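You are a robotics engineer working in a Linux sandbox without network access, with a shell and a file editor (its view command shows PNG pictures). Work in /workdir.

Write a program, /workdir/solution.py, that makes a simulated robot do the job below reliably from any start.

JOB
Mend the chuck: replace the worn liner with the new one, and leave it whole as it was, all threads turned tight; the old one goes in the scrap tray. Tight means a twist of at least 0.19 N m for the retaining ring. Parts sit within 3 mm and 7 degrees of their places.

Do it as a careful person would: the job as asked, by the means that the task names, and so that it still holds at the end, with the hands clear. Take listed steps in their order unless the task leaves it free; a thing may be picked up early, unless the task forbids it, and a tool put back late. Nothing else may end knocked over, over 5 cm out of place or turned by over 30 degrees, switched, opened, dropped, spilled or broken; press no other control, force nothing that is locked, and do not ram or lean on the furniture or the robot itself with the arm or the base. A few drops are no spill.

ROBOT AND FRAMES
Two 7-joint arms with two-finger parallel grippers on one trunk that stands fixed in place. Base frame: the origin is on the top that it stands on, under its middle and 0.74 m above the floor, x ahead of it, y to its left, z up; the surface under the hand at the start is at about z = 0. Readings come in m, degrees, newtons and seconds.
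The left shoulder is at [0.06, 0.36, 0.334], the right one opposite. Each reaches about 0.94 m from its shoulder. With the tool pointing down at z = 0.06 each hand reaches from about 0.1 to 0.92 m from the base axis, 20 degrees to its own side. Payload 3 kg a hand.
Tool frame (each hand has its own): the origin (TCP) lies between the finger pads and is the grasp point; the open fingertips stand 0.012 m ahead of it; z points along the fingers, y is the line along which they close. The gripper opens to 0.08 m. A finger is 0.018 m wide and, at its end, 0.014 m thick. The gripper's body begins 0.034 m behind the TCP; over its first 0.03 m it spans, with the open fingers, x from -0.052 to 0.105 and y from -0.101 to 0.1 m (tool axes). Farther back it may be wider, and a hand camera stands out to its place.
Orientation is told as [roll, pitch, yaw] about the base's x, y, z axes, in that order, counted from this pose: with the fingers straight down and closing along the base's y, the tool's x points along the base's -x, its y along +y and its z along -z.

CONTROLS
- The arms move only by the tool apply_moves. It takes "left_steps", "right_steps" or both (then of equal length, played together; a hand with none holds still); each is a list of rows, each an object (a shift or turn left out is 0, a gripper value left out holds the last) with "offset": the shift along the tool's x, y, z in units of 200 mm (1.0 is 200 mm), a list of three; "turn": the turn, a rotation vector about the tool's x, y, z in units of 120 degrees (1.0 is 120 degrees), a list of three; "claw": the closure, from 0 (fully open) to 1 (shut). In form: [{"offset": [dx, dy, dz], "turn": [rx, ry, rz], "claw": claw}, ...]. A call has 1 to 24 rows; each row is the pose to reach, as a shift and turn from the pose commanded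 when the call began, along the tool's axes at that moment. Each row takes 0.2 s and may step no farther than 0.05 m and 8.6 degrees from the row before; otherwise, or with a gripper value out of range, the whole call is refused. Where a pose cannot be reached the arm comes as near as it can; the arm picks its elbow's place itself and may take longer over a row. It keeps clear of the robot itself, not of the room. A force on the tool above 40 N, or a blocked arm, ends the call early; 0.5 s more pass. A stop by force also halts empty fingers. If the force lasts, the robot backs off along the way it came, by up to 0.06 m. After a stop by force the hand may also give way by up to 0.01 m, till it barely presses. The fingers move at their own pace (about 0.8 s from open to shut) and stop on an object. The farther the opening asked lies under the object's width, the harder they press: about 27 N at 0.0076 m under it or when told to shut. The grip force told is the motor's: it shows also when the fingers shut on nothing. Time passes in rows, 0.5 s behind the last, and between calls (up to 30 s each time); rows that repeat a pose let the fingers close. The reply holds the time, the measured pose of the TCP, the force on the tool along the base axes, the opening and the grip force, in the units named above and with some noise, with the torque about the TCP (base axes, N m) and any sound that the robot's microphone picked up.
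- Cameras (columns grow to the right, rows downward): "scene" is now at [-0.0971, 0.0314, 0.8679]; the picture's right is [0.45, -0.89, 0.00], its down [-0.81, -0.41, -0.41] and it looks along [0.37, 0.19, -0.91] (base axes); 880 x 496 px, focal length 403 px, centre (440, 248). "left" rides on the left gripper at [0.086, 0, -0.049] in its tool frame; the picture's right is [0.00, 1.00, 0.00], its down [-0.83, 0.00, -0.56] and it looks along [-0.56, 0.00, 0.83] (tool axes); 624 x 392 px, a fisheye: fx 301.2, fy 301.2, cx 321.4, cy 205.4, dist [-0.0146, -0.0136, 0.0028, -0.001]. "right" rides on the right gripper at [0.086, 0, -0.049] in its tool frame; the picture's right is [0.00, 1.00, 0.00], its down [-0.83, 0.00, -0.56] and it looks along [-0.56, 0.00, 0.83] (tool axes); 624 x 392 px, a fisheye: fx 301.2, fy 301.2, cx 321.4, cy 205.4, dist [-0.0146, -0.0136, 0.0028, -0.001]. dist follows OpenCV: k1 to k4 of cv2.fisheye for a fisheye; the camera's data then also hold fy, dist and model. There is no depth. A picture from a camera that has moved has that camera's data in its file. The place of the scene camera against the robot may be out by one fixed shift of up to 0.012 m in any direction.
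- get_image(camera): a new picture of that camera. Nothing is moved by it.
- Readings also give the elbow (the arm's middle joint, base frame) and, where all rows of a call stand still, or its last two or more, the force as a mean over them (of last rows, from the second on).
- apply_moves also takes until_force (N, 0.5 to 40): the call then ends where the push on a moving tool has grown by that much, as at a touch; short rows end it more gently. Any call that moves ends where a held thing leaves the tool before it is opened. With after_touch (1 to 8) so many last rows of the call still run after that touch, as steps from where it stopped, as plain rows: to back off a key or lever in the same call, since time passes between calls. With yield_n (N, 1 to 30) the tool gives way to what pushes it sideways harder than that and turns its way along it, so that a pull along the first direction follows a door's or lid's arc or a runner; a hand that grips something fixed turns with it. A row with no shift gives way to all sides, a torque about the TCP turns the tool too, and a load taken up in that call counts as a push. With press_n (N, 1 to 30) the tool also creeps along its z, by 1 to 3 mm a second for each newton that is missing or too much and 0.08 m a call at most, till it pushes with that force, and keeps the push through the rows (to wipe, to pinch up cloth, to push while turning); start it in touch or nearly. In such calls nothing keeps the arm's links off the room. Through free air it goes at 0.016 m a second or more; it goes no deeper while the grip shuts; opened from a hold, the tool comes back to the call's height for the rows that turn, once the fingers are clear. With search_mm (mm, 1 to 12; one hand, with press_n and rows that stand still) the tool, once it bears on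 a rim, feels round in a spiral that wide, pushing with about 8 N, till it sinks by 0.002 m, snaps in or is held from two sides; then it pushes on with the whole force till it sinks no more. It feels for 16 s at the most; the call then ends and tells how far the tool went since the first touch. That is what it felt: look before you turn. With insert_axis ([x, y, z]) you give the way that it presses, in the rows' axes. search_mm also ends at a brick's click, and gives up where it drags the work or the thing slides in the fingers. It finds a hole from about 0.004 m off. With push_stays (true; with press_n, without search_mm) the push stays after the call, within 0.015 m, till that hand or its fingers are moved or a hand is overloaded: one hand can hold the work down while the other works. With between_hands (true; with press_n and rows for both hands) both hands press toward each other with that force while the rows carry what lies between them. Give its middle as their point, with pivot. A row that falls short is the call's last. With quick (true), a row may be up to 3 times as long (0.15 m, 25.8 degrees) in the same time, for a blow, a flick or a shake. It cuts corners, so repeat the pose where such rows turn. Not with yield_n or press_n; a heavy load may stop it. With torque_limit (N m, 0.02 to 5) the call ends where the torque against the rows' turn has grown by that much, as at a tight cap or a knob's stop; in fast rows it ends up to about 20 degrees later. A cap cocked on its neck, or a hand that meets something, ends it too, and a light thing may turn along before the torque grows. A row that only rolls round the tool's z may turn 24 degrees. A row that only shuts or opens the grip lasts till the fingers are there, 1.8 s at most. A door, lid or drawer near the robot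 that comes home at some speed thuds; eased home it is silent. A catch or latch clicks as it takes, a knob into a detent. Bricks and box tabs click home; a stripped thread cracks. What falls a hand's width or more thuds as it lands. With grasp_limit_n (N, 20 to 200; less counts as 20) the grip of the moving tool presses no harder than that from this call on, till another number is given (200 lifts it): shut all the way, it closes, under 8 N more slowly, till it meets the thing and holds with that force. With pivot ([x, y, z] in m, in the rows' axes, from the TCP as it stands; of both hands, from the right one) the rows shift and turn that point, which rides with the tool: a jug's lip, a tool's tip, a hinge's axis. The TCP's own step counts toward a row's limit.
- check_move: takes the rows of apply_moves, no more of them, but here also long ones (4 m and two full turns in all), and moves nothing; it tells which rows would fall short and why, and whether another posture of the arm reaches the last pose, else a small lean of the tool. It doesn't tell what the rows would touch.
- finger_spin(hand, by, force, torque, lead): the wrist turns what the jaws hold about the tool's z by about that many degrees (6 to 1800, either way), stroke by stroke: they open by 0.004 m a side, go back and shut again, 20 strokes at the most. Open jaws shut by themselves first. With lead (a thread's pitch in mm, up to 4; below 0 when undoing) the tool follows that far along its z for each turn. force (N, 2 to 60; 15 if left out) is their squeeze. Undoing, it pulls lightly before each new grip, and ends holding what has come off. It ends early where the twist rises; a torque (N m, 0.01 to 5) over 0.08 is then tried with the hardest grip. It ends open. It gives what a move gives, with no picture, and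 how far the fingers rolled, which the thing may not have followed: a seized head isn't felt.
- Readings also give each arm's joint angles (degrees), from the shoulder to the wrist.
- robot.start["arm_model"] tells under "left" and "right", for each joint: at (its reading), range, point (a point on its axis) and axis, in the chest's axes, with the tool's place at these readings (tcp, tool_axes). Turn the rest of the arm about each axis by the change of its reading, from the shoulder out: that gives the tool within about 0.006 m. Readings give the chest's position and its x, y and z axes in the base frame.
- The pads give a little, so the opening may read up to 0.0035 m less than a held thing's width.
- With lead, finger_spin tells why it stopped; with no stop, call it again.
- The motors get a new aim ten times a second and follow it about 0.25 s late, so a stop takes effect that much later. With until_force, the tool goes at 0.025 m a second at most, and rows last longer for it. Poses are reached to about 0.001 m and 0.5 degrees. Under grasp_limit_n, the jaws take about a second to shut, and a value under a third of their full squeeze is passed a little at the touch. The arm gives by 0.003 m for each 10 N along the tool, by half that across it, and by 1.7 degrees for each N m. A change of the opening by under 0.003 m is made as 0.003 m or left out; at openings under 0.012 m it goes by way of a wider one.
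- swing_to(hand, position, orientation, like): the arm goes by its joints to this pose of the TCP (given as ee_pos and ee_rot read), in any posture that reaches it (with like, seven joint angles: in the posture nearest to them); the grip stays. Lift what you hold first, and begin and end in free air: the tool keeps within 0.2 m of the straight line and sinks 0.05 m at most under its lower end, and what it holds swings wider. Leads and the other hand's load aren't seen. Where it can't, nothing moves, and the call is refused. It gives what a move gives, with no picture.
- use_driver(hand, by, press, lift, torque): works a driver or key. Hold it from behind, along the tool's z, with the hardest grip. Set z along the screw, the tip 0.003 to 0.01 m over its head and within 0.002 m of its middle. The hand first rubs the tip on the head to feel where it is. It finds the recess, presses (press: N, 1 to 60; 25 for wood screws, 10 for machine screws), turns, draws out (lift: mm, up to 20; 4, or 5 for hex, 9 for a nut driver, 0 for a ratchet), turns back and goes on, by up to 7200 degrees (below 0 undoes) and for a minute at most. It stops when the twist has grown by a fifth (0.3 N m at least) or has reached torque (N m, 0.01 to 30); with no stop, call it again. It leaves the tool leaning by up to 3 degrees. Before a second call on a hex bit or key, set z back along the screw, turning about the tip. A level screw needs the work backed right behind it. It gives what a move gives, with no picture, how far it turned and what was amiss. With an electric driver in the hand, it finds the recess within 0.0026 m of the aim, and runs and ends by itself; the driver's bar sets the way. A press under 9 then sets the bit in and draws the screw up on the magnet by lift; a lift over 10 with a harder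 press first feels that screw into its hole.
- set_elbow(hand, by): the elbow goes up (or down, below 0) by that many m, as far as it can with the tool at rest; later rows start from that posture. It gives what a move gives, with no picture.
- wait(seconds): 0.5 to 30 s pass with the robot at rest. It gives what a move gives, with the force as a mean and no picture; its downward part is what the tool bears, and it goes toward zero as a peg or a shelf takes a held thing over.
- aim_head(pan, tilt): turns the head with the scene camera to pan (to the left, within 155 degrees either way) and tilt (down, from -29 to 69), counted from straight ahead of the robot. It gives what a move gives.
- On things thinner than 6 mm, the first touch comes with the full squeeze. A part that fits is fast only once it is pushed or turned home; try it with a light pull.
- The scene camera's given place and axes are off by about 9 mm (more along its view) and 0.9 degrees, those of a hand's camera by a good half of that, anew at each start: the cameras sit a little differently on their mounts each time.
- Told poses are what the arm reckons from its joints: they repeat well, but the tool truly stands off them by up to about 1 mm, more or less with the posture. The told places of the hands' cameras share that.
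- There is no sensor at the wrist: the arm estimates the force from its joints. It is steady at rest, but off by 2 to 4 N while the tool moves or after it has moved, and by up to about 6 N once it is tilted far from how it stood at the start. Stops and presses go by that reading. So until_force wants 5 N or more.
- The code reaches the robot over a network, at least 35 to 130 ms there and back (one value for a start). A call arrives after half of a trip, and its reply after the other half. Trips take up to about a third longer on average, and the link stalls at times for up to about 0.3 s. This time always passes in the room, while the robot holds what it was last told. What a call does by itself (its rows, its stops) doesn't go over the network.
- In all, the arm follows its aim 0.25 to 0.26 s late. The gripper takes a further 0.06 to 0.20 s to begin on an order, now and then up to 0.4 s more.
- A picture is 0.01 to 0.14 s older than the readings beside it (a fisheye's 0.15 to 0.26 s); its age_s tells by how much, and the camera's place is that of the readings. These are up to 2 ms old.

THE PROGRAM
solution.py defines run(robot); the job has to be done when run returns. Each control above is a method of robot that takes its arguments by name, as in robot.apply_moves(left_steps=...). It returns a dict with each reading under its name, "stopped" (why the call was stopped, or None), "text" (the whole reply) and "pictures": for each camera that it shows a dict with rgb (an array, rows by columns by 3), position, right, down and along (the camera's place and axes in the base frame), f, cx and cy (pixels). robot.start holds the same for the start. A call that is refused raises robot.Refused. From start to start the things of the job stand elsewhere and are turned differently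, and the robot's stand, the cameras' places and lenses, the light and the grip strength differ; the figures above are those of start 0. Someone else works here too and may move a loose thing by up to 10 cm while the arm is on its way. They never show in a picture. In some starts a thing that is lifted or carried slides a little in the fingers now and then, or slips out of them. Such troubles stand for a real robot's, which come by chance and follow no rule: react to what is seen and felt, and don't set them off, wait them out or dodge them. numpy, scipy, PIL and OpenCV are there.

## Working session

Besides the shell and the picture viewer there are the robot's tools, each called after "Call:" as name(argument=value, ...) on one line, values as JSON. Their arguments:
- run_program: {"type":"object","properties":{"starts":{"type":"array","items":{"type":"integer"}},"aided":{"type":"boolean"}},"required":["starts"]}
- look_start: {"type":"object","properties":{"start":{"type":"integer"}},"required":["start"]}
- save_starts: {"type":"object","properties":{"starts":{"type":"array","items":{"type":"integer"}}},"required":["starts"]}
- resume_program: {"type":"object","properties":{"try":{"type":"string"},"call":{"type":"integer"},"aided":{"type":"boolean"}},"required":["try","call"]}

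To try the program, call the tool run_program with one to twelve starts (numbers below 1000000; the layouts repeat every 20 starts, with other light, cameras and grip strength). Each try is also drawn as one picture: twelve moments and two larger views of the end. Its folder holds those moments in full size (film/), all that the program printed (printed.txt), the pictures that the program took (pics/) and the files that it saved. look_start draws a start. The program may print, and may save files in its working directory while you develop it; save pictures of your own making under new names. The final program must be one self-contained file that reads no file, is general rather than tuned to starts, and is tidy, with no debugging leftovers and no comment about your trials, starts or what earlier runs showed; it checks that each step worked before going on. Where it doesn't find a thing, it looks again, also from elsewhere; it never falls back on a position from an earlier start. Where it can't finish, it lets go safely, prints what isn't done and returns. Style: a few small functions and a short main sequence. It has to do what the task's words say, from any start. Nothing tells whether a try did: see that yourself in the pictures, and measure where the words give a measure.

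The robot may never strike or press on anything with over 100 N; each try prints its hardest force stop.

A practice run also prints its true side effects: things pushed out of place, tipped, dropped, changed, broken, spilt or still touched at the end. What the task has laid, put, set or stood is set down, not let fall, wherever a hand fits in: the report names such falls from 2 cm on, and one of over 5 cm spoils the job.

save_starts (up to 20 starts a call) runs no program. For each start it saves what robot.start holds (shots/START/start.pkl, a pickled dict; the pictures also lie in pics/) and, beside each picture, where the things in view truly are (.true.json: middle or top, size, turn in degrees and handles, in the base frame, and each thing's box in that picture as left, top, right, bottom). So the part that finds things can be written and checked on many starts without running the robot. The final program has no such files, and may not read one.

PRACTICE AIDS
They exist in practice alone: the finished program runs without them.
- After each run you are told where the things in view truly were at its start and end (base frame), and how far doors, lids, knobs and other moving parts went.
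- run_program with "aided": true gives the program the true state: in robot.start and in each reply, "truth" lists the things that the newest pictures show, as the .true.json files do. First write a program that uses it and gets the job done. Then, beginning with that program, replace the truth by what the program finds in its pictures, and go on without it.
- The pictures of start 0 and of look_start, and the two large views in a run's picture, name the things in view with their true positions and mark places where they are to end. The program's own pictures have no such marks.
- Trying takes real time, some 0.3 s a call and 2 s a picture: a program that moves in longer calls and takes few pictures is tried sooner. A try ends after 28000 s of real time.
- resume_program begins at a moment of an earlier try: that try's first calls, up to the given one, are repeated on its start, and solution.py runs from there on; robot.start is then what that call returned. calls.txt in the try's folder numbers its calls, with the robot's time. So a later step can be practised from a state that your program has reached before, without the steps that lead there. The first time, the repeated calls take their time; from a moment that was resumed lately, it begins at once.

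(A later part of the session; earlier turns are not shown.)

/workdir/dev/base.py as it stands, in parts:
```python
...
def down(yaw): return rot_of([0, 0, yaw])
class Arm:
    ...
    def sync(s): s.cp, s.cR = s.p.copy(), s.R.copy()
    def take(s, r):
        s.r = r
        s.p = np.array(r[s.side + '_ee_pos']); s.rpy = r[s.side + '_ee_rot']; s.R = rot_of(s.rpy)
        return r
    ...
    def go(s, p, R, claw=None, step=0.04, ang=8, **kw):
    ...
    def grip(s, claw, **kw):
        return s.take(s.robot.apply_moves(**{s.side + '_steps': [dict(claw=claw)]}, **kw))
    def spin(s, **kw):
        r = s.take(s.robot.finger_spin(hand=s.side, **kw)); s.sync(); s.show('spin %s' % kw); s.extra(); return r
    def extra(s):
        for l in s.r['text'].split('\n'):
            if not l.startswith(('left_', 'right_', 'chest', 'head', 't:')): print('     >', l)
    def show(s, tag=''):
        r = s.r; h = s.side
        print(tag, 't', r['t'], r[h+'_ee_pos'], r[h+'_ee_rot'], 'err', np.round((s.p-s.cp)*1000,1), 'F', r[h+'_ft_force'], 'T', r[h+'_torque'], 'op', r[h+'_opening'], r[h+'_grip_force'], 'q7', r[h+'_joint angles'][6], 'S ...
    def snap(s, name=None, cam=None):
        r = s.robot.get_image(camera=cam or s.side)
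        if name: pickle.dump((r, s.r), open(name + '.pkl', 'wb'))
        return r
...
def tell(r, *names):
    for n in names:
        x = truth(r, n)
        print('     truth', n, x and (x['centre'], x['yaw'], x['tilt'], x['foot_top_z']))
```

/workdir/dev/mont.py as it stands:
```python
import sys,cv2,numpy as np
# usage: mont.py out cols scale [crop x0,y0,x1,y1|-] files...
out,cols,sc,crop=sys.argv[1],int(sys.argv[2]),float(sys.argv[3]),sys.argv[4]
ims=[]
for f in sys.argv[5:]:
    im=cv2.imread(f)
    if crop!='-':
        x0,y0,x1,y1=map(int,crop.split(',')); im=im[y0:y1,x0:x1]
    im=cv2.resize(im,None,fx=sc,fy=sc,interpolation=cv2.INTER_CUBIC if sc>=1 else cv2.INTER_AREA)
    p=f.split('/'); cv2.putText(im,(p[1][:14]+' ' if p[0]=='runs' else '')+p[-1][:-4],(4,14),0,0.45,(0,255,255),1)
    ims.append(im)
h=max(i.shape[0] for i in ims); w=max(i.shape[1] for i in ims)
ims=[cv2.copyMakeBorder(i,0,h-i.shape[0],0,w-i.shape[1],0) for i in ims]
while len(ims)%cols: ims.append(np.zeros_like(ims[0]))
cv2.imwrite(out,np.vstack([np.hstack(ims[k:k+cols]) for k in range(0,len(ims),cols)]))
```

```bash
cd /workdir; head -32 runs/006_start0/printed.txt | cut -c1-200; tail -2 runs/006_start0/calls.txt
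cat >> dev/base.py <<'EOF'
def turn(a, deg, dz, step=20, hold=0, **kw):
    n = int(np.ceil(abs(deg) / step))
    rows = [dict(offset=[0, 0, dz * k / n / 0.2], turn=[0, 0, deg * k / n / 120]) for k in range(1, n + 1)]
    rows += [rows[-1]] * hold
    r = a.take(a.robot.apply_moves(**{a.side + '_steps': rows}, **kw))
    a.cp = a.cp + a.cR @ np.array([0, 0, dz]); a.cR = a.cR @ Rot.from_euler('z', deg, degrees=True).as_matrix()
    if r['stopped']: a.sync()
    return r
EOF
cat > dev/e6.py <<'EOF'
def run(robot):
    a = Arm(robot, 'right')
    a.go([0.33, 0.06, a.p[2]], down(170))
    turn(a, 90, 0.0005, step=10, hold=3); a.show(); tell(a.snap(), 'retaining ring')
    for k in range(12):
        turn(a, 15, 0.002 * 15 / 360, step=3, hold=4); a.show('turn'); a.extra()
        tell(a.snap(), 'retaining ring')
        if abs(a.r['right_torque'][2]) > 0.9: break
EOF
cat dev/base.py dev/e6.py > solution.py
```

```text
 t 207.0 [0.3292, 0.0592, 0.0896] [0.0, 0.3, 0.2] err [0. 0. 0.] F [-2.7, 1.2, 1.8] T [-0.08, -0.33, 0.14] op 0.0484 0.1 q7 65.6  
 t 207.8 [0.3299, 0.0595, 0.1244] [0.2, -0.1, -0.4] err [-0.1 -0.5 -0.6] F [-0.6, -1.1, -0.6] T [0.07, -0.24, -0.02] op 0.0484 0.2 q7 63.9  
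     truth new liner ([0.33, 0.06, 0.073], 30.0, 0, [0.06, 0.086])
 t 209.5 [0.2991, -0.1199, 0.1249] [0.3, -0.1, -0.2] err [-0.9  0.1 -0.1] F [-2.5, 1.0, 0.2] T [-0.1, -0.27, -0.01] op 0.08 0.1 q7 40.3  
 t 210.7 [0.2995, -0.1194, 0.0175] [0.0, 0.1, -0.3] err [-0.5  0.6 -0.5] F [-1.5, 0.9, 2.2] T [-0.13, -0.26, 0.23] op 0.08 0.0 q7 63.4  
 t 212.3 [0.2991, -0.1194, 0.0176] [-0.1, 0.0, -0.2] err [-0.9  0.6 -0.4] F [-1.3, 2.0, 2.1] T [-0.18, -0.21, 0.27] op 0.0558 26.9 q7 63.4  
 t 213.5 [0.2992, -0.1201, 0.1247] [-0.1, 0.0, -0.3] err [-0.8 -0.1 -0.3] F [-0.9, 0.1, -0.7] T [-0.05, -0.24, -0.02] op 0.0558 26.9 q7 38.1  
 t 215.1 [0.3295, 0.0608, 0.125] [-0.1, 0.0, -0.2] err [-0.5  0.8  0. ] F [-1.2, -0.1, -1.4] T [0.01, -0.24, 0.01] op 0.0558 27.2 q7 67.4  
 t 220.1 [0.3299, 0.0598, 0.1249] [0.2, 0.0, 169.5] err [-0.1 -0.2 -0.1] F [-1.6, -0.4, -0.6] T [-0.08, -0.25, 0.02] op 0.0558 26.5 q7 -88.1  
     truth retaining ring ([0.329, 0.06, 0.122], 77.0, 0, [0.107, 0.136])
 t 221.0 [0.3303, 0.0602, 0.1097] [0.1, 0.1, 169.5] err [ 0.3  0.2 -0.3] F [-0.3, 1.1, -1.7] T [-0.16, -0.2, 0.07] op 0.0558 27.4 q7 -86.0  
touch t 224.3 [0.3308, 0.0597, 0.0858] [0.0, 0.0, 169.5] err [0. 0. 0.] F [-0.6, 0.1, -2.1] T [-0.07, -0.24, 0.06] op 0.0558 26.8 q7 -83.1 STOP stopped in row 14 (right hand): the force on the tool ch
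     truth retaining ring ([0.33, 0.06, 0.083], 77.0, 0, [0.068, 0.097])
turn t 225.6 [0.3305, 0.0593, 0.0856] [0.1, 0.0, 124.6] err [-0.3 -0.4  0. ] F [0.0, -1.6, -1.5] T [-0.1, -0.1, 0.12] op 0.0558 27.3 q7 -43.7  
     truth retaining ring ([0.33, 0.06, 0.082], 32.0, 0, [0.068, 0.097])
turn t 226.9 [0.3298, 0.059, 0.0852] [0.0, 0.0, 79.7] err [-1.  -0.7 -0.1] F [0.3, -3.2, -1.4] T [0.04, -0.32, 0.14] op 0.0558 26.8 q7 -4.2  
     truth retaining ring ([0.33, 0.06, 0.082], -13.0, 0, [0.068, 0.097])
turn t 228.2 [0.3294, 0.0593, 0.0849] [0.0, 0.0, 34.7] err [-1.4 -0.4 -0.1] F [-3.8, -1.6, -0.5] T [-0.13, -0.31, 0.12] op 0.0558 26.6 q7 35.8  
     truth retaining ring ([0.33, 0.06, 0.082], -58.0, 0, [0.067, 0.096])
turn t 229.4 [0.3296, 0.0599, 0.0848] [0.0, 0.0, -10.3] err [-1.2  0.2  0. ] F [-3.2, -2.0, 0.1] T [0.02, -0.28, 0.15] op 0.0558 27.1 q7 76.1  
     truth retaining ring ([0.33, 0.06, 0.082], -103.0, 0, [0.067, 0.096])
regrip t 234.4 [0.3299, 0.0599, 0.0855] [-0.1, -0.1, 169.8] err [-0.9  0.2  0.7] F [-0.4, -0.5, 1.9] T [0.0, -0.17, 0.04] op 0.0558 26.6 q7 -83.3  
turn t 235.6 [0.33, 0.0598, 0.0848] [-0.1, -0.1, 124.7] err [-0.8  0.1  0.3] F [-1.4, 1.5, 1.8] T [-0.18, -0.07, -0.09] op 0.0558 27.1 q7 -43.7  
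     truth retaining ring ([0.33, 0.06, 0.081], -148.0, 0, [0.067, 0.096])
turn t 237.2 [0.33, 0.0598, 0.0846] [-0.1, -0.1, 79.9] err [-0.8  0.1  0.3] F [-0.2, 0.6, 0.7] T [0.01, -0.07, 0.04] op 0.0558 26.7 q7 -4.1  
     truth retaining ring ([0.33, 0.06, 0.081], 167.0, 0, [0.067, 0.096])
turn t 238.5 [0.3301, 0.0598, 0.0843] [-0.1, -0.1, 34.5] err [-0.7  0.1  0.3] F [-1.1, 0.1, 1.5] T [-0.01, -0.21, 0.08] op 0.0558 27.1 q7 36.2  
     truth retaining ring ([0.33, 0.06, 0.081], 122.0, 0, [0.066, 0.095])
turn t 239.8 [0.3302, 0.0599, 0.0844] [-0.1, -0.1, -10.6] err [-0.6  0.2  0.6] F [-3.4, 0.4, 0.9] T [-0.08, -0.4, 0.02] op 0.0558 26.9 q7 76.4  
     truth retaining ring ([0.33, 0.06, 0.081], 77.0, 0, [0.066, 0.095])
regrip t 245.0 [0.3298, 0.06, 0.0844] [0.0, 0.0, 169.7] err [-1.   0.3  0.6] F [-1.5, 0.9, 2.2] T [-0.09, -0.4, 0.11] op 0.0558 26.8 q7 -83.1  
turn t 246.2 [0.33, 0.0602, 0.0841] [0.0, 0.0, 124.5] err [-0.8  0.5  0.5] F [-1.0, 0.5, 1.5] T [-0.06, -0.28, -0.01] op 0.0558 27.6 q7 -43.4  
138 275.9 s apply_moves
139 277.5 s apply_moves
```

Call:
resume_program(try="runs/006_start0", call=139, aided=true)

```text
start 0: the program ran to its end; ended at 313 s after 27 calls; force stops 0; side effects: cc ring is still touched; picture: runs/007_start0/film.png
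truly, at the start (base frame, m): new liner middle [0.175, 0.049, 0.013], turned 94.0 degrees; retaining ring middle [0.33, 0.06, 0.077], turned -90.0 degrees; worn liner middle [0.33, 0.06, 0.073], turned -90.0 degrees; scrap tray top [0.304, 0.319, 0.004], turned -53.0 degrees; leaflet middle [0.555, 0.04, 0.133], turned -97.0 degrees; waiting bin middle [0.64, 0.61, 0.038], turned -87.0 degrees; scrap tray middle [0.304, 0.319, 0.014], turned -53.0 degrees
truly, at the end (base frame, m): new liner middle [0.33, 0.06, 0.073], turned 30.0 degrees; retaining ring middle [0.33, 0.06, 0.077], turned 76.0 degrees; worn liner middle [0.304, 0.319, 0.017], turned -90.0 degrees; scrap tray top [0.304, 0.319, 0.004], turned -53.0 degrees; leaflet middle [0.555, 0.04, 0.133], turned -97.0 degrees; scrap tray middle [0.304, 0.319, 0.014], turned -53.0 degrees; waiting bin middle [0.64, 0.61, 0.038], turned -87.0 degrees
.5, -0.2, 0.9] T [0.02, -0.11, -0.01] op 0.0558 27.6 q7 49.2  
     > right joints allow a turn about the tool's z of: [120.0, -290.0]
     truth retaining ring ([0.33, 0.06, 0.077], 107.0, 0, [0.062, 0.091])
turn t 295.6 [0.3299, 0.0598, 0.0807] [-0.2, 0.0, 5.3] err [-0.1 -0.2  0.2] F [-1.4, 0.7, 0.7] T [-0.07, -0.25, 0.21] op 0.0558 27.1 q7 62.2  
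     > right joints allow a turn about the tool's z of: [110.0, -300.0]
     truth retaining ring ([0.33, 0.06, 0.077], 92.0, 0, [0.062, 0.091])
turn t 298.1 [0.3299, 0.0598, 0.0806] [-0.2, 0.0, -9.5] err [-0.1 -0.2  0.2] F [-0.4, -0.4, 1.6] T [-0.05, -0.24, 0.48] op 0.0558 26.9 q7 75.3  
     > right joints allow a turn about the tool's z of: [90.0, -320.0]
     truth retaining ring ([0.33, 0.06, 0.077], 77.0, 0, [0.062, 0.091])
turn t 300.6 [0.3299, 0.0599, 0.081] [0.0, 0.1, -24.6] err [-0.1 -0.1  0.7] F [-2.1, 0.3, 1.9] T [-0.05, -0.32, 0.21] op 0.055 23.7 q7 88.3  
     > right joints allow a turn about the tool's z of: [80.0, -330.0]
     truth retaining ring ([0.33, 0.06, 0.077], 76.0, 0, [0.062, 0.091])
turn t 303.1 [0.3295, 0.0602, 0.0813] [0.0, 0.0, -39.3] err [-0.5  0.2  1.1] F [-1.9, -0.8, 4.8] T [0.0, -0.11, 0.28] op 0.0557 26.6 q7 101.7  
     > right joints allow a turn about the tool's z of: [60.0, -350.0]
     truth retaining ring ([0.33, 0.06, 0.077], 76.0, 0, [0.062, 0.091])
turn t 305.5 [0.3297, 0.0602, 0.0811] [0.0, 0.2, -54.0] err [-0.3  0.2  1. ] F [-2.7, 2.2, 4.0] T [-0.1, -0.2, 0.62] op 0.0556 26.3 q7 113.2  
     > right joints allow a turn about the tool's z of: [50.0, -360.0]
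     truth retaining ring ([0.33, 0.06, 0.077], 76.0, 0, [0.062, 0.091])
turn t 308.0 [0.3301, 0.0601, 0.0809] [0.0, 0.0, -69.5] err [0.1 0.1 0.8] F [-1.3, -0.3, 4.7] T [-0.08, -0.18, 0.33] op 0.055 25.4 q7 118.1  
     > right joints allow a turn about the tool's z of: [30.0, -360.0]
     truth retaining ring ([0.33, 0.06, 0.077], 76.0, 0, [0.062, 0.091])
turn t 310.6 [0.3302, 0.0602, 0.081] [0.0, 0.2, -84.5] err [0.2 0.2 1. ] F [-1.5, 0.1, 5.8] T [-0.11, -0.37, 0.43] op 0.0557 26.9 q7 118.0  
     > right joints allow a turn about the tool's z of: [20.0, -360.0]
     truth retaining ring ([0.33, 0.06, 0.077], 76.0, 0, [0.062, 0.091])
turn t 313.1 [0.3303, 0.0601, 0.0811] [0.0, 0.2, -99.2] err [0.3 0.1 1.2] F [1.1, 1.6, 2.8] T [0.16, 0.12, 0.41] op 0.0556 26.8 q7 117.8  
     > right joints allow a turn about the tool's z of: [0.0, -360.0]
     truth retaining ring ([0.33, 0.06, 0.077], 76.0, 0, [0.062, 0.091])
```

```bash
cd /workdir; cut -c1-220 runs/007_start0/printed.txt | grep -v 'joints allow'
```

```text
 t 283.2 [0.33, 0.0597, 0.0809] [-0.1, 0.0, 80.0] err [ 0.  -0.3  0. ] F [-1.0, 0.2, 2.1] T [-0.08, -0.17, 0.0] op 0.0558 26.3 q7 -4.0  
     truth retaining ring ([0.33, 0.06, 0.077], 167.0, 0, [0.063, 0.092])
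turn t 285.7 [0.33, 0.0596, 0.081] [-0.1, 0.0, 64.8] err [ 0.  -0.4  0.2] F [-0.8, 0.4, 0.8] T [-0.18, -0.2, 0.06] op 0.0558 27.3 q7 9.4  
     truth retaining ring ([0.33, 0.06, 0.077], 152.0, 0, [0.062, 0.091])
turn t 288.2 [0.3299, 0.0596, 0.0809] [-0.1, 0.0, 50.1] err [-0.1 -0.4  0.2] F [0.7, 1.1, 2.4] T [-0.12, -0.05, 0.12] op 0.0558 26.5 q7 22.4  
     truth retaining ring ([0.33, 0.06, 0.077], 137.0, 0, [0.062, 0.091])
turn t 290.7 [0.3299, 0.0597, 0.0809] [-0.1, 0.0, 34.8] err [-0.1 -0.3  0.3] F [-1.8, 0.6, 1.3] T [-0.14, -0.26, 0.09] op 0.0558 26.8 q7 35.9  
     truth retaining ring ([0.33, 0.06, 0.077], 122.0, 0, [0.062, 0.091])
turn t 293.1 [0.3299, 0.0597, 0.0808] [-0.1, 0.0, 19.9] err [-0.1 -0.3  0.2] F [0.5, -0.2, 0.9] T [0.02, -0.11, -0.01] op 0.0558 27.6 q7 49.2  
     truth retaining ring ([0.33, 0.06, 0.077], 107.0, 0, [0.062, 0.091])
turn t 295.6 [0.3299, 0.0598, 0.0807] [-0.2, 0.0, 5.3] err [-0.1 -0.2  0.2] F [-1.4, 0.7, 0.7] T [-0.07, -0.25, 0.21] op 0.0558 27.1 q7 62.2  
     truth retaining ring ([0.33, 0.06, 0.077], 92.0, 0, [0.062, 0.091])
turn t 298.1 [0.3299, 0.0598, 0.0806] [-0.2, 0.0, -9.5] err [-0.1 -0.2  0.2] F [-0.4, -0.4, 1.6] T [-0.05, -0.24, 0.48] op 0.0558 26.9 q7 75.3  
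     truth retaining ring ([0.33, 0.06, 0.077], 77.0, 0, [0.062, 0.091])
turn t 300.6 [0.3299, 0.0599, 0.081] [0.0, 0.1, -24.6] err [-0.1 -0.1  0.7] F [-2.1, 0.3, 1.9] T [-0.05, -0.32, 0.21] op 0.055 23.7 q7 88.3  
     truth retaining ring ([0.33, 0.06, 0.077], 76.0, 0, [0.062, 0.091])
turn t 303.1 [0.3295, 0.0602, 0.0813] [0.0, 0.0, -39.3] err [-0.5  0.2  1.1] F [-1.9, -0.8, 4.8] T [0.0, -0.11, 0.28] op 0.0557 26.6 q7 101.7  
     truth retaining ring ([0.33, 0.06, 0.077], 76.0, 0, [0.062, 0.091])
turn t 305.5 [0.3297, 0.0602, 0.0811] [0.0, 0.2, -54.0] err [-0.3  0.2  1. ] F [-2.7, 2.2, 4.0] T [-0.1, -0.2, 0.62] op 0.0556 26.3 q7 113.2  
     truth retaining ring ([0.33, 0.06, 0.077], 76.0, 0, [0.062, 0.091])
turn t 308.0 [0.3301, 0.0601, 0.0809] [0.0, 0.0, -69.5] err [0.1 0.1 0.8] F [-1.3, -0.3, 4.7] T [-0.08, -0.18, 0.33] op 0.055 25.4 q7 118.1  
     truth retaining ring ([0.33, 0.06, 0.077], 76.0, 0, [0.062, 0.091])
turn t 310.6 [0.3302, 0.0602, 0.081] [0.0, 0.2, -84.5] err [0.2 0.2 1. ] F [-1.5, 0.1, 5.8] T [-0.11, -0.37, 0.43] op 0.0557 26.9 q7 118.0  
     truth retaining ring ([0.33, 0.06, 0.077], 76.0, 0, [0.062, 0.091])
turn t 313.1 [0.3303, 0.0601, 0.0811] [0.0, 0.2, -99.2] err [0.3 0.1 1.2] F [1.1, 1.6, 2.8] T [0.16, 0.12, 0.41] op 0.0556 26.8 q7 117.8  
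     truth retaining ring ([0.33, 0.06, 0.077], 76.0, 0, [0.062, 0.091])
```

```bash
cd /workdir; cat > dev/e7.py <<'EOF'
def run(robot):
    a = Arm(robot, 'right')
    a.go([0.33, 0.06, a.p[2]], down(170))
    for tq in (0.19, 0.25, 0.3, 0.4, 0.5):
        a.spin(by=360, lead=2, torque=tq, force=25)
        tell(a.snap(), 'retaining ring')
EOF
cat dev/base.py dev/e7.py > solution.py
```

```text
(no output)
```

Call:
resume_program(try="runs/006_start0", call=139, aided=true)

```text
start 0: the program ran to its end; ended at 343 s after 11 calls; force stops 0; side effects: none; picture: runs/008_start0/film.png
truly, at the start (base frame, m): new liner middle [0.175, 0.049, 0.013], turned 94.0 degrees; retaining ring middle [0.33, 0.06, 0.077], turned -90.0 degrees; worn liner middle [0.33, 0.06, 0.073], turned -90.0 degrees; scrap tray top [0.304, 0.319, 0.004], turned -53.0 degrees; leaflet middle [0.555, 0.04, 0.133], turned -97.0 degrees; waiting bin middle [0.64, 0.61, 0.038], turned -87.0 degrees; scrap tray middle [0.304, 0.319, 0.014], turned -53.0 degrees
truly, at the end (base frame, m): new liner middle [0.33, 0.06, 0.073], turned 30.0 degrees; retaining ring middle [0.33, 0.06, 0.077], turned 78.0 degrees; worn liner middle [0.304, 0.319, 0.017], turned -90.0 degrees; scrap tray top [0.304, 0.319, 0.004], turned -53.0 degrees; leaflet middle [0.555, 0.04, 0.133], turned -97.0 degrees; scrap tray middle [0.304, 0.319, 0.014], turned -53.0 degrees; waiting bin middle [0.64, 0.61, 0.038], turned -87.0 degrees
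spin {'by': 360, 'lead': 2, 'torque': 0.19, 'force': 25} t 295.9 [0.3298, 0.0596, 0.0805] [-0.2, -0.2, 55.9] err [0. 0. 0.] F [-1.2, 0.8, 2.2] T [0.0, -0.24, -0.04] op 0.0703 0.0 q7 17.1 STOP the twist at the wrist rose to the torque asked for
     > fingers rolled: 158.0
     > strokes: 3
     > stopped: the twist at the wrist rose to the torque asked for
     truth retaining ring ([0.33, 0.06, 0.077], 87.0, 0, [0.062, 0.091])
spin {'by': 360, 'lead': 2, 'torque': 0.25, 'force': 25} t 307.8 [0.3299, 0.0597, 0.0804] [-0.2, -0.2, 52.4] err [0. 0. 0.] F [-1.7, 0.9, 1.4] T [-0.11, -0.37, 0.04] op 0.0704 0.1 q7 20.1 STOP the twist at the wrist rose to the torque asked for
     > fingers rolled: 1.0
     > strokes: 2
     > stopped: the twist at the wrist rose to the torque asked for
     truth retaining ring ([0.33, 0.06, 0.077], 82.0, 0, [0.062, 0.091])
spin {'by': 360, 'lead': 2, 'torque': 0.3, 'force': 25} t 319.8 [0.3303, 0.0601, 0.0804] [0.1, -0.2, 48.0] err [0. 0. 0.] F [-2.5, 0.2, 1.8] T [-0.01, -0.25, -0.05] op 0.0702 0.1 q7 23.6 STOP the twist at the wrist rose to the torque asked for
     > fingers rolled: 1.0
     > strokes: 2
     > stopped: the twist at the wrist rose to the torque asked for
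     truth retaining ring ([0.33, 0.06, 0.077], 79.0, 0, [0.062, 0.091])
spin {'by': 360, 'lead': 2, 'torque': 0.4, 'force': 25} t 331.8 [0.3301, 0.0598, 0.0804] [0.0, -0.3, 40.5] err [0. 0. 0.] F [-0.2, -0.7, 0.6] T [0.05, -0.07, 0.03] op 0.0704 0.0 q7 30.3 STOP the twist at the wrist rose to the torque asked for
     > fingers rolled: 1.0
     > strokes: 2
     > stopped: the twist at the wrist rose to the torque asked for
     truth retaining ring ([0.33, 0.06, 0.077], 77.0, 0, [0.062, 0.091])
spin {'by': 360, 'lead': 2, 'torque': 0.5, 'force': 25} t 343.2 [0.3303, 0.0599, 0.0803] [0.0, -0.4, 35.7] err [0. 0. 0.] F [-1.2, 0.2, 1.2] T [-0.04, -0.27, 0.07] op 0.0698 0.2 q7 34.7 STOP the twist at the wrist rose to the torque asked for
     > fingers rolled: 1.0
     > strokes: 2
     > stopped: the twist at the wrist rose to the torque asked for
     truth retaining ring ([0.33, 0.06, 0.077], 78.0, 0, [0.062, 0.091])
```

```bash
cd /workdir
cat > dev/e8.py <<'EOF'
def run(robot):
    a = Arm(robot, 'right'); b = Arm(robot, 'left')
    b.go([b.p[0], b.p[1], 0.4], down(0))
    b.go([0.35, 0.25, 0.4], down(-90))
    R = down(-90) @ Rot.from_euler('y', -56, degrees=True).as_matrix()
    b.go([0.33, 0.20, 0.27], R); b.show()
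    a.go([a.p[0], a.p[1], 0.35], down(0))
    a.go([0.33, -0.05, 0.32], down(0))
    for yaw in (0, 45, 90, 135, 180):
        a.go([0.33, -0.05, 0.32], down(yaw)); a.show()
        b.snap('g%d' % yaw)
    a.go([0.33, -0.3, 0.35], down(0))
    b.go([0.5, 0.25, 0.12], R); b.show()
    b.snap('leaf')
EOF
cat dev/base.py dev/e8.py > solution.py
```

```text
(no output)
```

Call:
run_program(starts=[10], aided=true)

```text
start 10: the program ran to its end; ended at 26 s after 18 calls; force stops 0; side effects: none; picture: runs/009_start10/film.png
truly, at the start (base frame, m): new liner middle [0.416, -0.13, 0.013], turned -176.0 degrees; retaining ring middle [0.33, -0.14, 0.077], turned -90.0 degrees; worn liner middle [0.33, -0.14, 0.073], turned -90.0 degrees; scrap tray top [0.332, 0.083, 0.004], turned -65.0 degrees; leaflet middle [0.579, -0.18, 0.133], turned -90.0 degrees; scrap tray middle [0.332, 0.083, 0.014], turned -65.0 degrees; serviced bin middle [0.632, -0.68, 0.038], turned -92.0 degrees; waiting bin middle [0.64, 0.41, 0.038], turned -87.0 degrees
truly, at the end (base frame, m): new liner middle [0.416, -0.13, 0.013], turned -176.0 degrees; retaining ring middle [0.33, -0.14, 0.077], turned -90.0 degrees; worn liner middle [0.33, -0.14, 0.073], turned -90.0 degrees; scrap tray top [0.332, 0.083, 0.004], turned -65.0 degrees; waiting bin middle [0.64, 0.41, 0.038], turned -87.0 degrees; scrap tray middle [0.332, 0.083, 0.014], turned -65.0 degrees; leaflet middle [0.579, -0.18, 0.133], turned -90.0 degrees
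 t 6.1 [0.3452, 0.2383, 0.3702] [-0.3, -12.2, -89.9] err [0. 0. 0.] F [1.0, 1.0, 0.5] T [-0.2, 0.19, -0.08] op 0.0801 0.1 q7 -67.7 STOP stopped in row 3 (left hand): the arm was blocked (forearm on something outside); the commanded pose is now the measured one
 t 10.5 [0.3293, -0.05, 0.3201] [0.0, -0.1, 0.0] err [-0.7  0.   0.1] F [0.2, -0.6, -1.3] T [0.06, 0.05, 0.0] op 0.0801 0.0 q7 36.6  
 t 12.3 [0.3295, -0.05, 0.3203] [0.0, -0.1, 45.1] err [-0.5  0.   0.3] F [-1.4, 0.7, -0.9] T [0.0, 0.0, 0.11] op 0.0801 0.0 q7 -5.1  
 t 14.2 [0.3296, -0.0499, 0.3202] [0.0, -0.2, 90.0] err [-0.4  0.1  0.2] F [0.5, -0.1, 1.2] T [-0.03, 0.1, 0.0] op 0.0801 0.0 q7 -47.1  
 t 16.0 [0.3297, -0.05, 0.3199] [0.0, -0.1, 135.2] err [-0.3  0.  -0.1] F [-0.3, 0.8, -0.6] T [0.04, 0.01, 0.0] op 0.0801 0.1 q7 -89.5  
 t 17.8 [0.3297, -0.0501, 0.3199] [-0.1, 0.0, -179.6] err [-0.3 -0.1 -0.1] F [0.6, 0.9, -1.1] T [-0.02, 0.06, 0.0] op 0.0801 0.1 q7 -132.1  
 t 25.5 [0.4999, 0.2499, 0.1202] [0.1, -55.9, -90.1] err [-0.1 -0.1  0.2] F [0.1, -2.3, 1.6] T [0.05, 0.09, 0.01] op 0.0801 0.0 q7 -155.3
```

```bash
cd /workdir; P=runs/009_start10/pics;  python3 dev/mont.py view/a.png 2 1.2 - $(ls $P/*_left.png | tail -6)
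```

```text
(no output)
```

View /workdir/view/a.png

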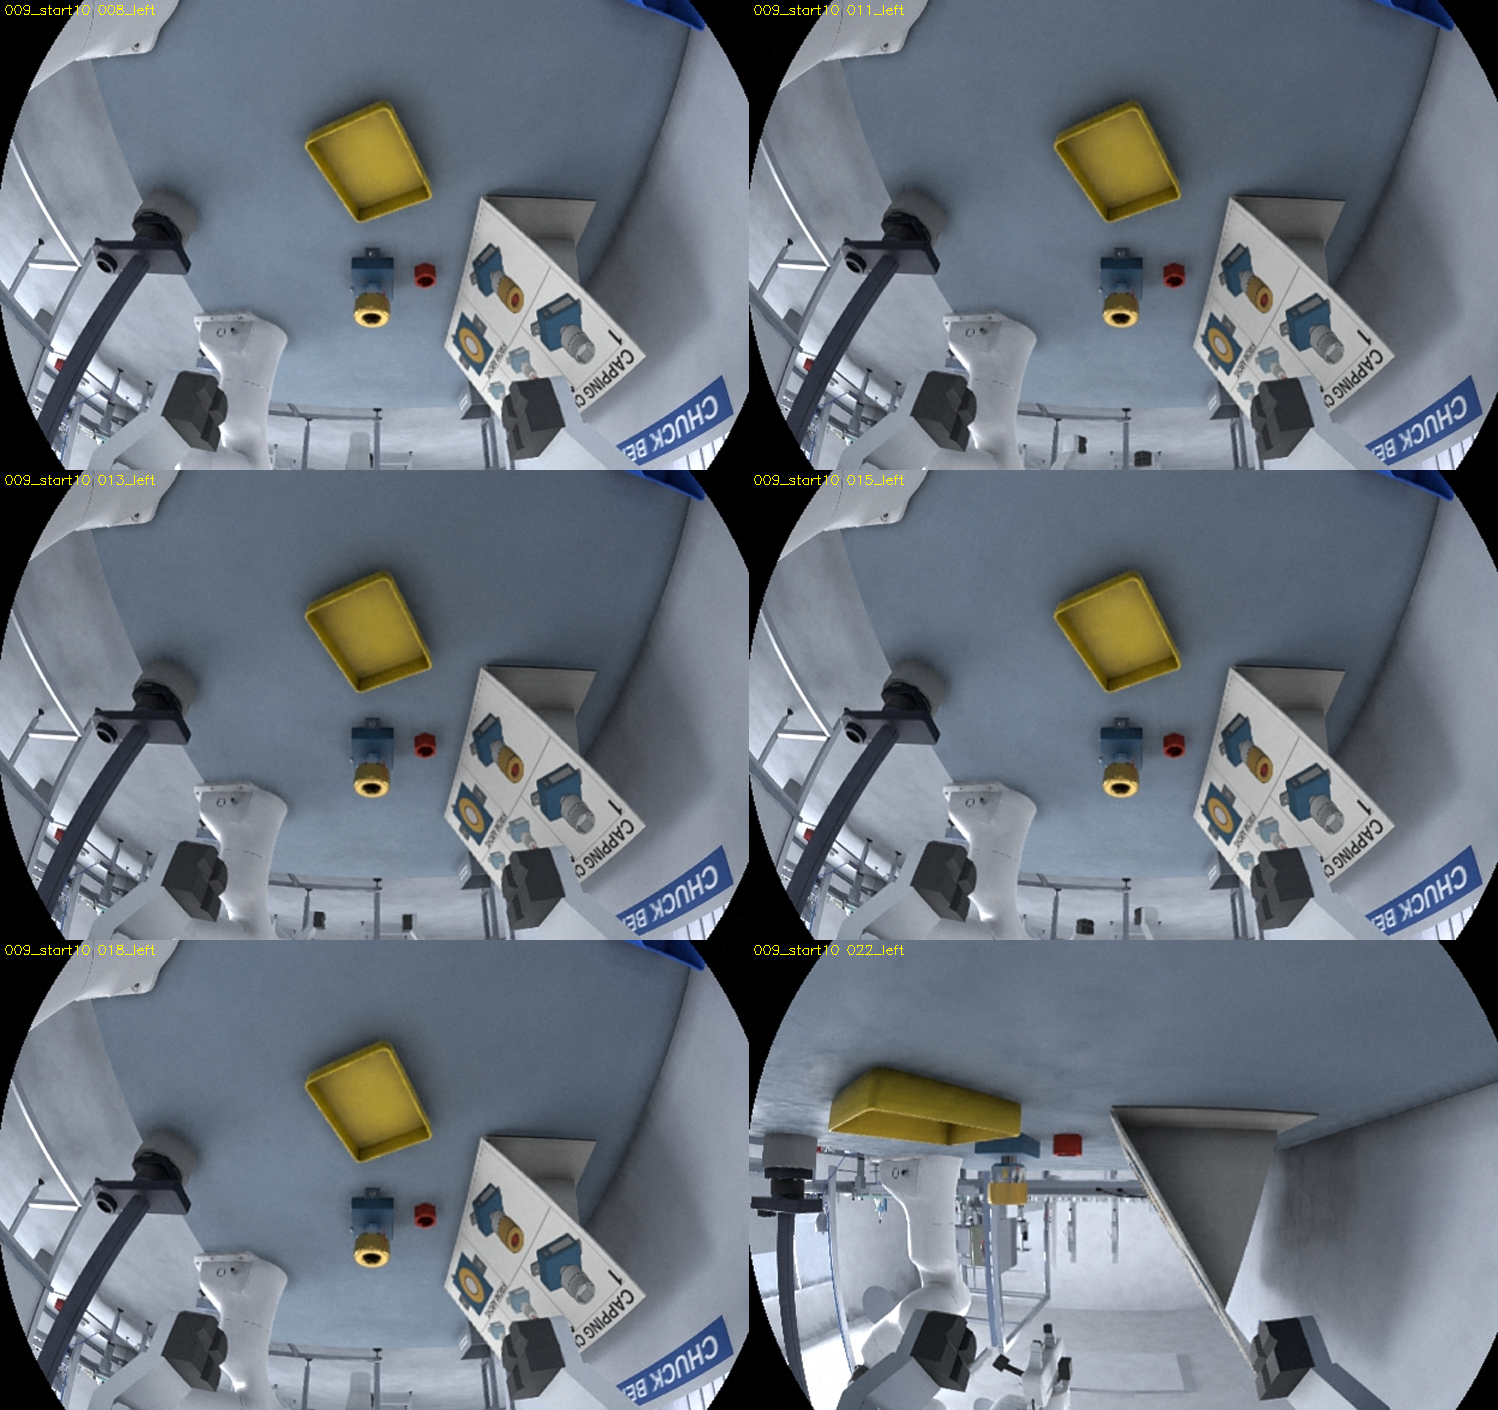

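View /workdir/runs/009_start10/film.png

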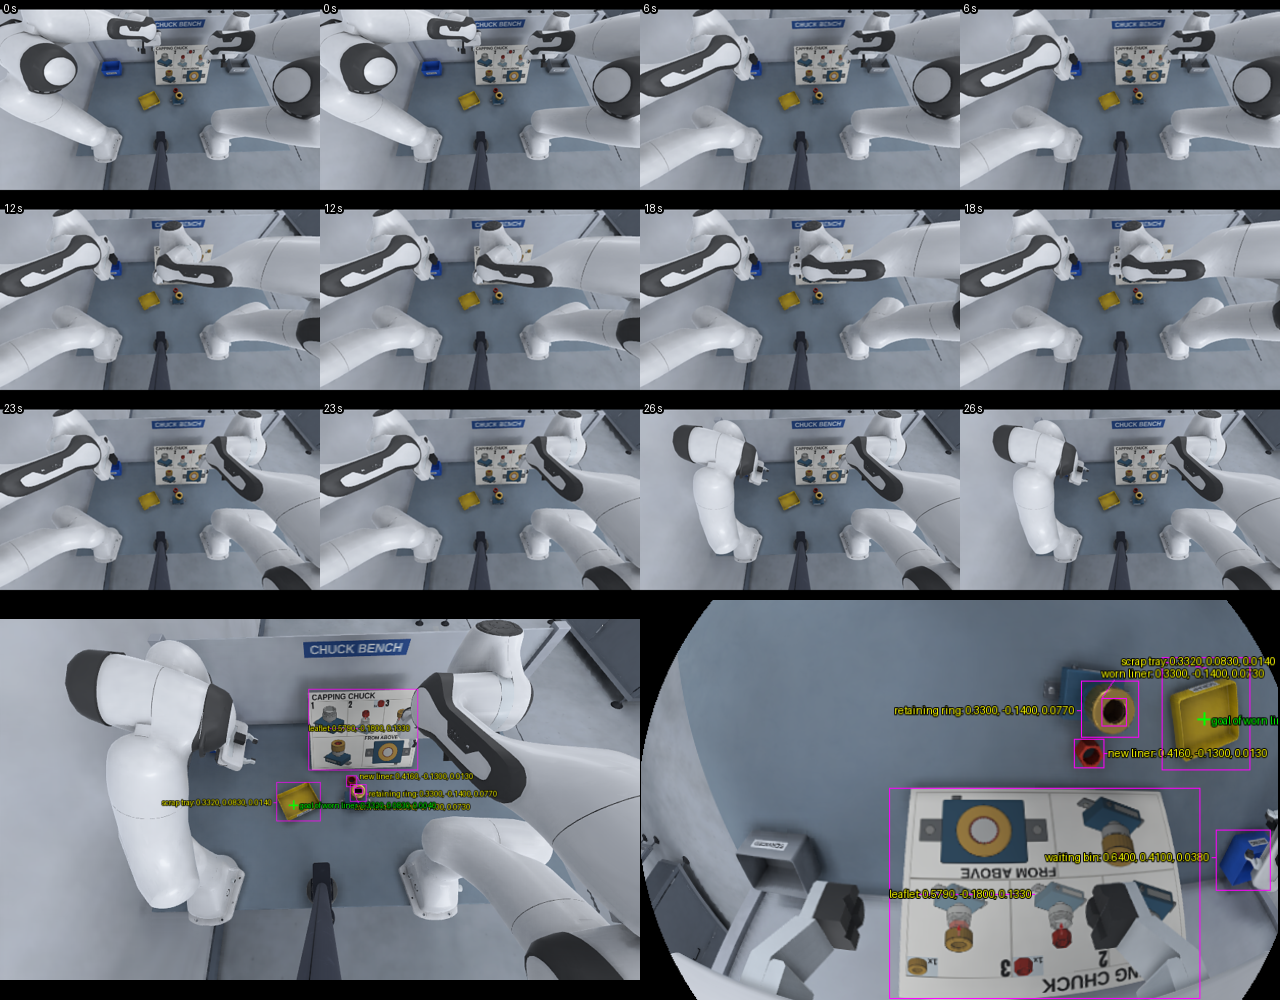

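```bash
cd /workdir; python3 -c "
import pickle
for n in ['g0','leaf']:
    r,s=pickle.load(open(f'runs/009_start10/{n}.pkl','rb')); print(s['left_joint angles'],s['left_elbow'])
for k in range(20):
    d=pickle.load(open(f'shots/{k}/start.pkl','rb')); print(k,d['left_elbow'],d['left_joint angles'],d['right_elbow'],d['right_joint angles'])
"; ls runs/009_start10/film
```

```text
[31.4, -49.8, -12.5, 156.2, 1.9, 68.5, -67.7] [-0.0921, 0.474, 0.599]
[54.9, 29.5, -58.8, 139.0, 85.9, 81.8, -155.3] [0.2288, 0.243, 0.588]
0 [-0.011, 0.336, 0.6519] [-21.4, -27.8, -2.2, 141.5, -1.1, 66.3, -22.9] [0.1271, -0.304, 0.6489] [35.4, 0.9, 5.0, 113.8, -0.1, 65.3, 40.5]
1 [0.2199, 0.3102, 0.6148] [14.3, 16.2, 6.5, 92.2, -1.9, 71.7, 21.1] [-0.0549, -0.36, 0.64] [2.1, -35.2, 3.0, 160.0, 2.1, 55.2, 3.3]
2 [0.095, 0.3411, 0.6579] [17.7, -7.8, 5.0, 127.5, 0.8, 60.2, 22.4] [0.077, -0.3531, 0.66] [1.7, -11.5, 4.6, 141.2, 1.2, 50.2, 5.5]
3 [0.1672, 0.3031, 0.6371] [24.7, 7.2, 4.8, 111.8, -0.6, 61.0, 29.8] [-0.0521, -0.3479, 0.6411] [-6.1, -34.7, -0.3, 149.3, -0.2, 65.5, -6.3]
4 [0.0929, 0.3431, 0.659] [17.1, -8.2, 4.8, 125.9, 0.8, 62.2, 21.5] [0.039, -0.321, 0.6581] [-8.1, -18.0, 25.3, 143.2, 9.4, 53.5, 10.5]
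5 [0.1871, 0.284, 0.625] [28.1, 12.3, 5.0, 105.5, -1.4, 62.2, 33.4] [0.029, -0.3489, 0.659] [-18.3, -20.5, 0.4, 134.1, 0.1, 66.4, -17.9]
6 [0.146, 0.325, 0.6469] [17.4, 1.9, 5.0, 112.2, -0.2, 65.9, 22.5] [0.1049, -0.3501, 0.657] [5.7, -6.5, 4.0, 123.7, 0.5, 62.9, 9.4]
7 [0.19, 0.2772, 0.6218] [30.3, 13.5, 4.0, 95.2, -1.0, 71.4, 34.5] [0.0411, -0.359, 0.66] [-4.0, -18.0, -0.1, 140.2, 0.0, 57.7, -4.0]
8 [0.1001, 0.328, 0.6568] [32.1, -5.6, 4.0, 119.0, 0.4, 66.6, 36.0] [0.071, -0.3611, 0.6601] [-4.7, -12.7, 0.1, 136.5, 0.1, 56.1, -4.5]
9 [0.1358, 0.3379, 0.6509] [11.1, -0.6, 4.7, 119.3, 0.1, 61.3, 15.8] [0.102, -0.354, 0.6579] [1.0, -7.3, 3.5, 130.5, 0.5, 56.8, 4.2]
10 [0.153, 0.3102, 0.6431] [25.8, 4.2, 3.4, 116.5, -0.3, 59.4, 29.4] [0.039, -0.358, 0.6601] [-1.8, -18.4, 1.0, 148.3, 0.4, 50.0, -1.1]
11 [0.118, 0.3501, 0.6551] [4.7, -4.2, 3.4, 130.7, 0.3, 53.5, 8.0] [0.187, -0.327, 0.633] [11.1, 9.1, 5.7, 108.4, -1.0, 62.5, 17.2]
12 [0.0051, 0.3601, 0.6559] [0.1, -24.3, 0.0, 140.1, 0.0, 64.2, 0.2] [0.154, -0.3111, 0.643] [23.5, 4.3, 4.8, 119.8, -0.4, 55.9, 28.5]
13 [0.107, 0.3592, 0.657] [3.3, -6.3, -0.9, 121.3, -0.1, 65.0, 2.4] [0.1629, -0.324, 0.6421] [15.3, 4.8, 5.3, 118.4, -0.5, 56.8, 20.9]
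14 [0.058, 0.3529, 0.661] [5.6, -14.8, 5.1, 137.5, 1.5, 57.3, 9.6] [0.204, -0.319, 0.6239] [13.0, 12.7, 5.0, 101.1, -1.2, 66.3, 18.4]
15 [0.121, 0.334, 0.6538] [15.7, -3.0, 5.6, 131.3, 0.4, 51.7, 21.1] [0.101, -0.3441, 0.658] [10.5, -7.0, 5.6, 126.2, 0.8, 60.8, 15.7]
16 [-0.005, 0.3641, 0.6538] [5.6, -26.2, 1.4, 140.5, 0.7, 65.7, 6.6] [0.164, -0.3061, 0.6389] [23.8, 6.5, 5.0, 107.4, -0.6, 66.1, 29.0]
17 [0.1471, 0.3369, 0.648] [10.8, 1.3, 4.5, 124.2, -0.1, 54.4, 15.4] [0.127, -0.339, 0.6529] [12.4, -2.3, 4.4, 118.7, 0.2, 63.6, 16.7]
18 [0.0111, 0.341, 0.6561] [-20.1, -23.9, 0.7, 141.1, 0.2, 62.8, -19.6] [0.1669, -0.2899, 0.6339] [29.8, 8.5, 4.9, 104.3, -0.8, 67.3, 34.8]
19 [0.203, 0.2469, 0.6048] [36.0, 19.2, 5.3, 95.4, -1.9, 65.5, 41.8] [0.0302, -0.3498, 0.6588] [-15.0, -20.1, 1.2, 143.7, 0.5, 56.4, -14.1]
00_0s.png
01_0s.png
02_6s.png
03_6s.png
04_12s.png
05_12s.png
06_18s.png
07_18s.png
08_23s.png
09_23s.png
10_26s.png
11_26s.png
```

```bash
cd /workdir
cat > dev/e8.py <<'EOF'
def run(robot):
    b = Arm(robot, 'right'); a = Arm(robot, 'left')
    b.go([b.p[0], b.p[1], 0.4], down(0))
    b.go([0.42, -0.1, 0.4], down(90))
    R = down(90) @ Rot.from_euler('y', -56, degrees=True).as_matrix()
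    b.go([0.38, -0.04, 0.33], R); b.show()
    a.go([0.42, 0.3, 0.36], down(0))
    a.go([0.38, 0.2, 0.22], down(0))
    for yaw in (0, -45, -90, -135, -180):
        a.go([0.38, 0.2, 0.22], down(yaw)); a.show()
        b.snap('g%d' % -yaw)
EOF
cat dev/base.py dev/e8.py > solution.py
```

```text
(no output)
```

Call:
run_program(starts=[0], aided=true)

```text
start 0: the program ran to its end; ended at 18 s after 15 calls; force stops 0; side effects: none; picture: runs/010_start0/film.png
truly, at the start (base frame, m): new liner middle [0.175, 0.049, 0.013], turned 94.0 degrees; retaining ring middle [0.33, 0.06, 0.077], turned -90.0 degrees; worn liner middle [0.33, 0.06, 0.073], turned -90.0 degrees; scrap tray top [0.304, 0.319, 0.004], turned -53.0 degrees; leaflet middle [0.555, 0.04, 0.133], turned -97.0 degrees; waiting bin middle [0.64, 0.61, 0.038], turned -87.0 degrees; scrap tray middle [0.304, 0.319, 0.014], turned -53.0 degrees
truly, at the end (base frame, m): new liner middle [0.175, 0.049, 0.013], turned 94.0 degrees; retaining ring middle [0.33, 0.06, 0.077], turned -90.0 degrees; worn liner middle [0.33, 0.06, 0.073], turned -90.0 degrees; scrap tray top [0.304, 0.319, 0.004], turned -53.0 degrees; scrap tray middle [0.304, 0.319, 0.014], turned -53.0 degrees; leaflet middle [0.555, 0.04, 0.133], turned -97.0 degrees
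 t 5.9 [0.3795, -0.04, 0.33] [-0.5, -56.1, 90.2] err [-0.5 -0.   0. ] F [-0.6, 0.6, 0.5] T [0.08, -0.36, 0.23] op 0.08 0.0 q7 -109.0  
 t 10.3 [0.3798, 0.2006, 0.2196] [0.0, 0.0, 0.0] err [-0.2  0.6 -0.4] F [-1.2, 1.8, 1.3] T [-0.12, 0.2, 0.28] op 0.08 0.0 q7 12.5  
 t 12.2 [0.3805, 0.2004, 0.2198] [0.0, -0.1, -45.2] err [ 0.5  0.4 -0.2] F [-0.3, 1.4, 0.2] T [-0.19, 0.09, 0.05] op 0.08 0.1 q7 -28.3  
 t 14.1 [0.3803, 0.2004, 0.2197] [0.0, 0.0, -90.1] err [ 0.3  0.4 -0.3] F [-2.7, 1.6, -0.8] T [-0.37, -0.18, -0.07] op 0.08 0.0 q7 -69.1  
 t 16.0 [0.3803, 0.2008, 0.2197] [0.0, 0.0, -135.1] err [ 0.3  0.8 -0.3] F [0.0, 0.4, -1.2] T [-0.11, 0.04, 0.14] op 0.08 0.2 q7 -111.1  
 t 17.9 [0.38, 0.2005, 0.2195] [0.0, 0.2, 179.7] err [ 0.   0.5 -0.5] F [0.0, 1.0, -0.2] T [-0.21, 0.12, 0.08] op 0.08 0.2 q7 -152.4
```

```bash
cd /workdir; cat > dev/ortho.py <<'EOF'
import pickle,cv2,numpy as np
def project(pic,X):
    d=np.asarray(X)-pic['position']; x,y,z=d@pic['right'],d@pic['down'],d@pic['along']
    if 'dist' not in pic: return np.stack([pic['cx']+pic['f']*x/z,pic['cy']+pic['f']*y/z],-1)
    r=np.hypot(x,y)+1e-12; t=np.arctan2(r,z); k=pic['dist']
    td=t*(1+k[0]*t**2+k[1]*t**4+k[2]*t**6+k[3]*t**8)
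    return np.stack([pic['cx']+pic['f']*td*x/r,pic['cy']+pic['fy']*td*y/r],-1)
if __name__=='__main__':
    ims=[]
    for n in (0,180,90):
        r,s=pickle.load(open(f'runs/010_start0/g{n}.pkl','rb')); pic=r['pictures']['right']
        u=np.arange(-130,130,.5)/1000; v=np.arange(-220,30,.5)/1000
        U,V=np.meshgrid(u,v); X=np.stack([0.38+U,0.2+0*U,0.22-V],-1)
        px=project(pic,X).astype(np.float32)
        im=cv2.remap(pic['rgb'][:,:,::-1],px[...,0],px[...,1],cv2.INTER_CUBIC)
        for k in range(-120,130,20):
            cv2.line(im,((k+130)*2,0),((k+130)*2,500),(0,0,255) if k==0 else (0,160,0),1); cv2.putText(im,str(k),((k+130)*2-8,495),0,.33,(0,255,255))
        for k in range(-220,30,20):
            cv2.line(im,(0,(k+220)*2),(520,(k+220)*2),(0,0,255) if k==0 else (0,160,0),1); cv2.putText(im,str(k),(0,(k+220)*2-2),0,.33,(0,255,255))
        ims.append(im)
    cv2.imwrite('view/a.png',np.hstack(ims))
EOF
python3 dev/ortho.py
```

```text
(no output)
```

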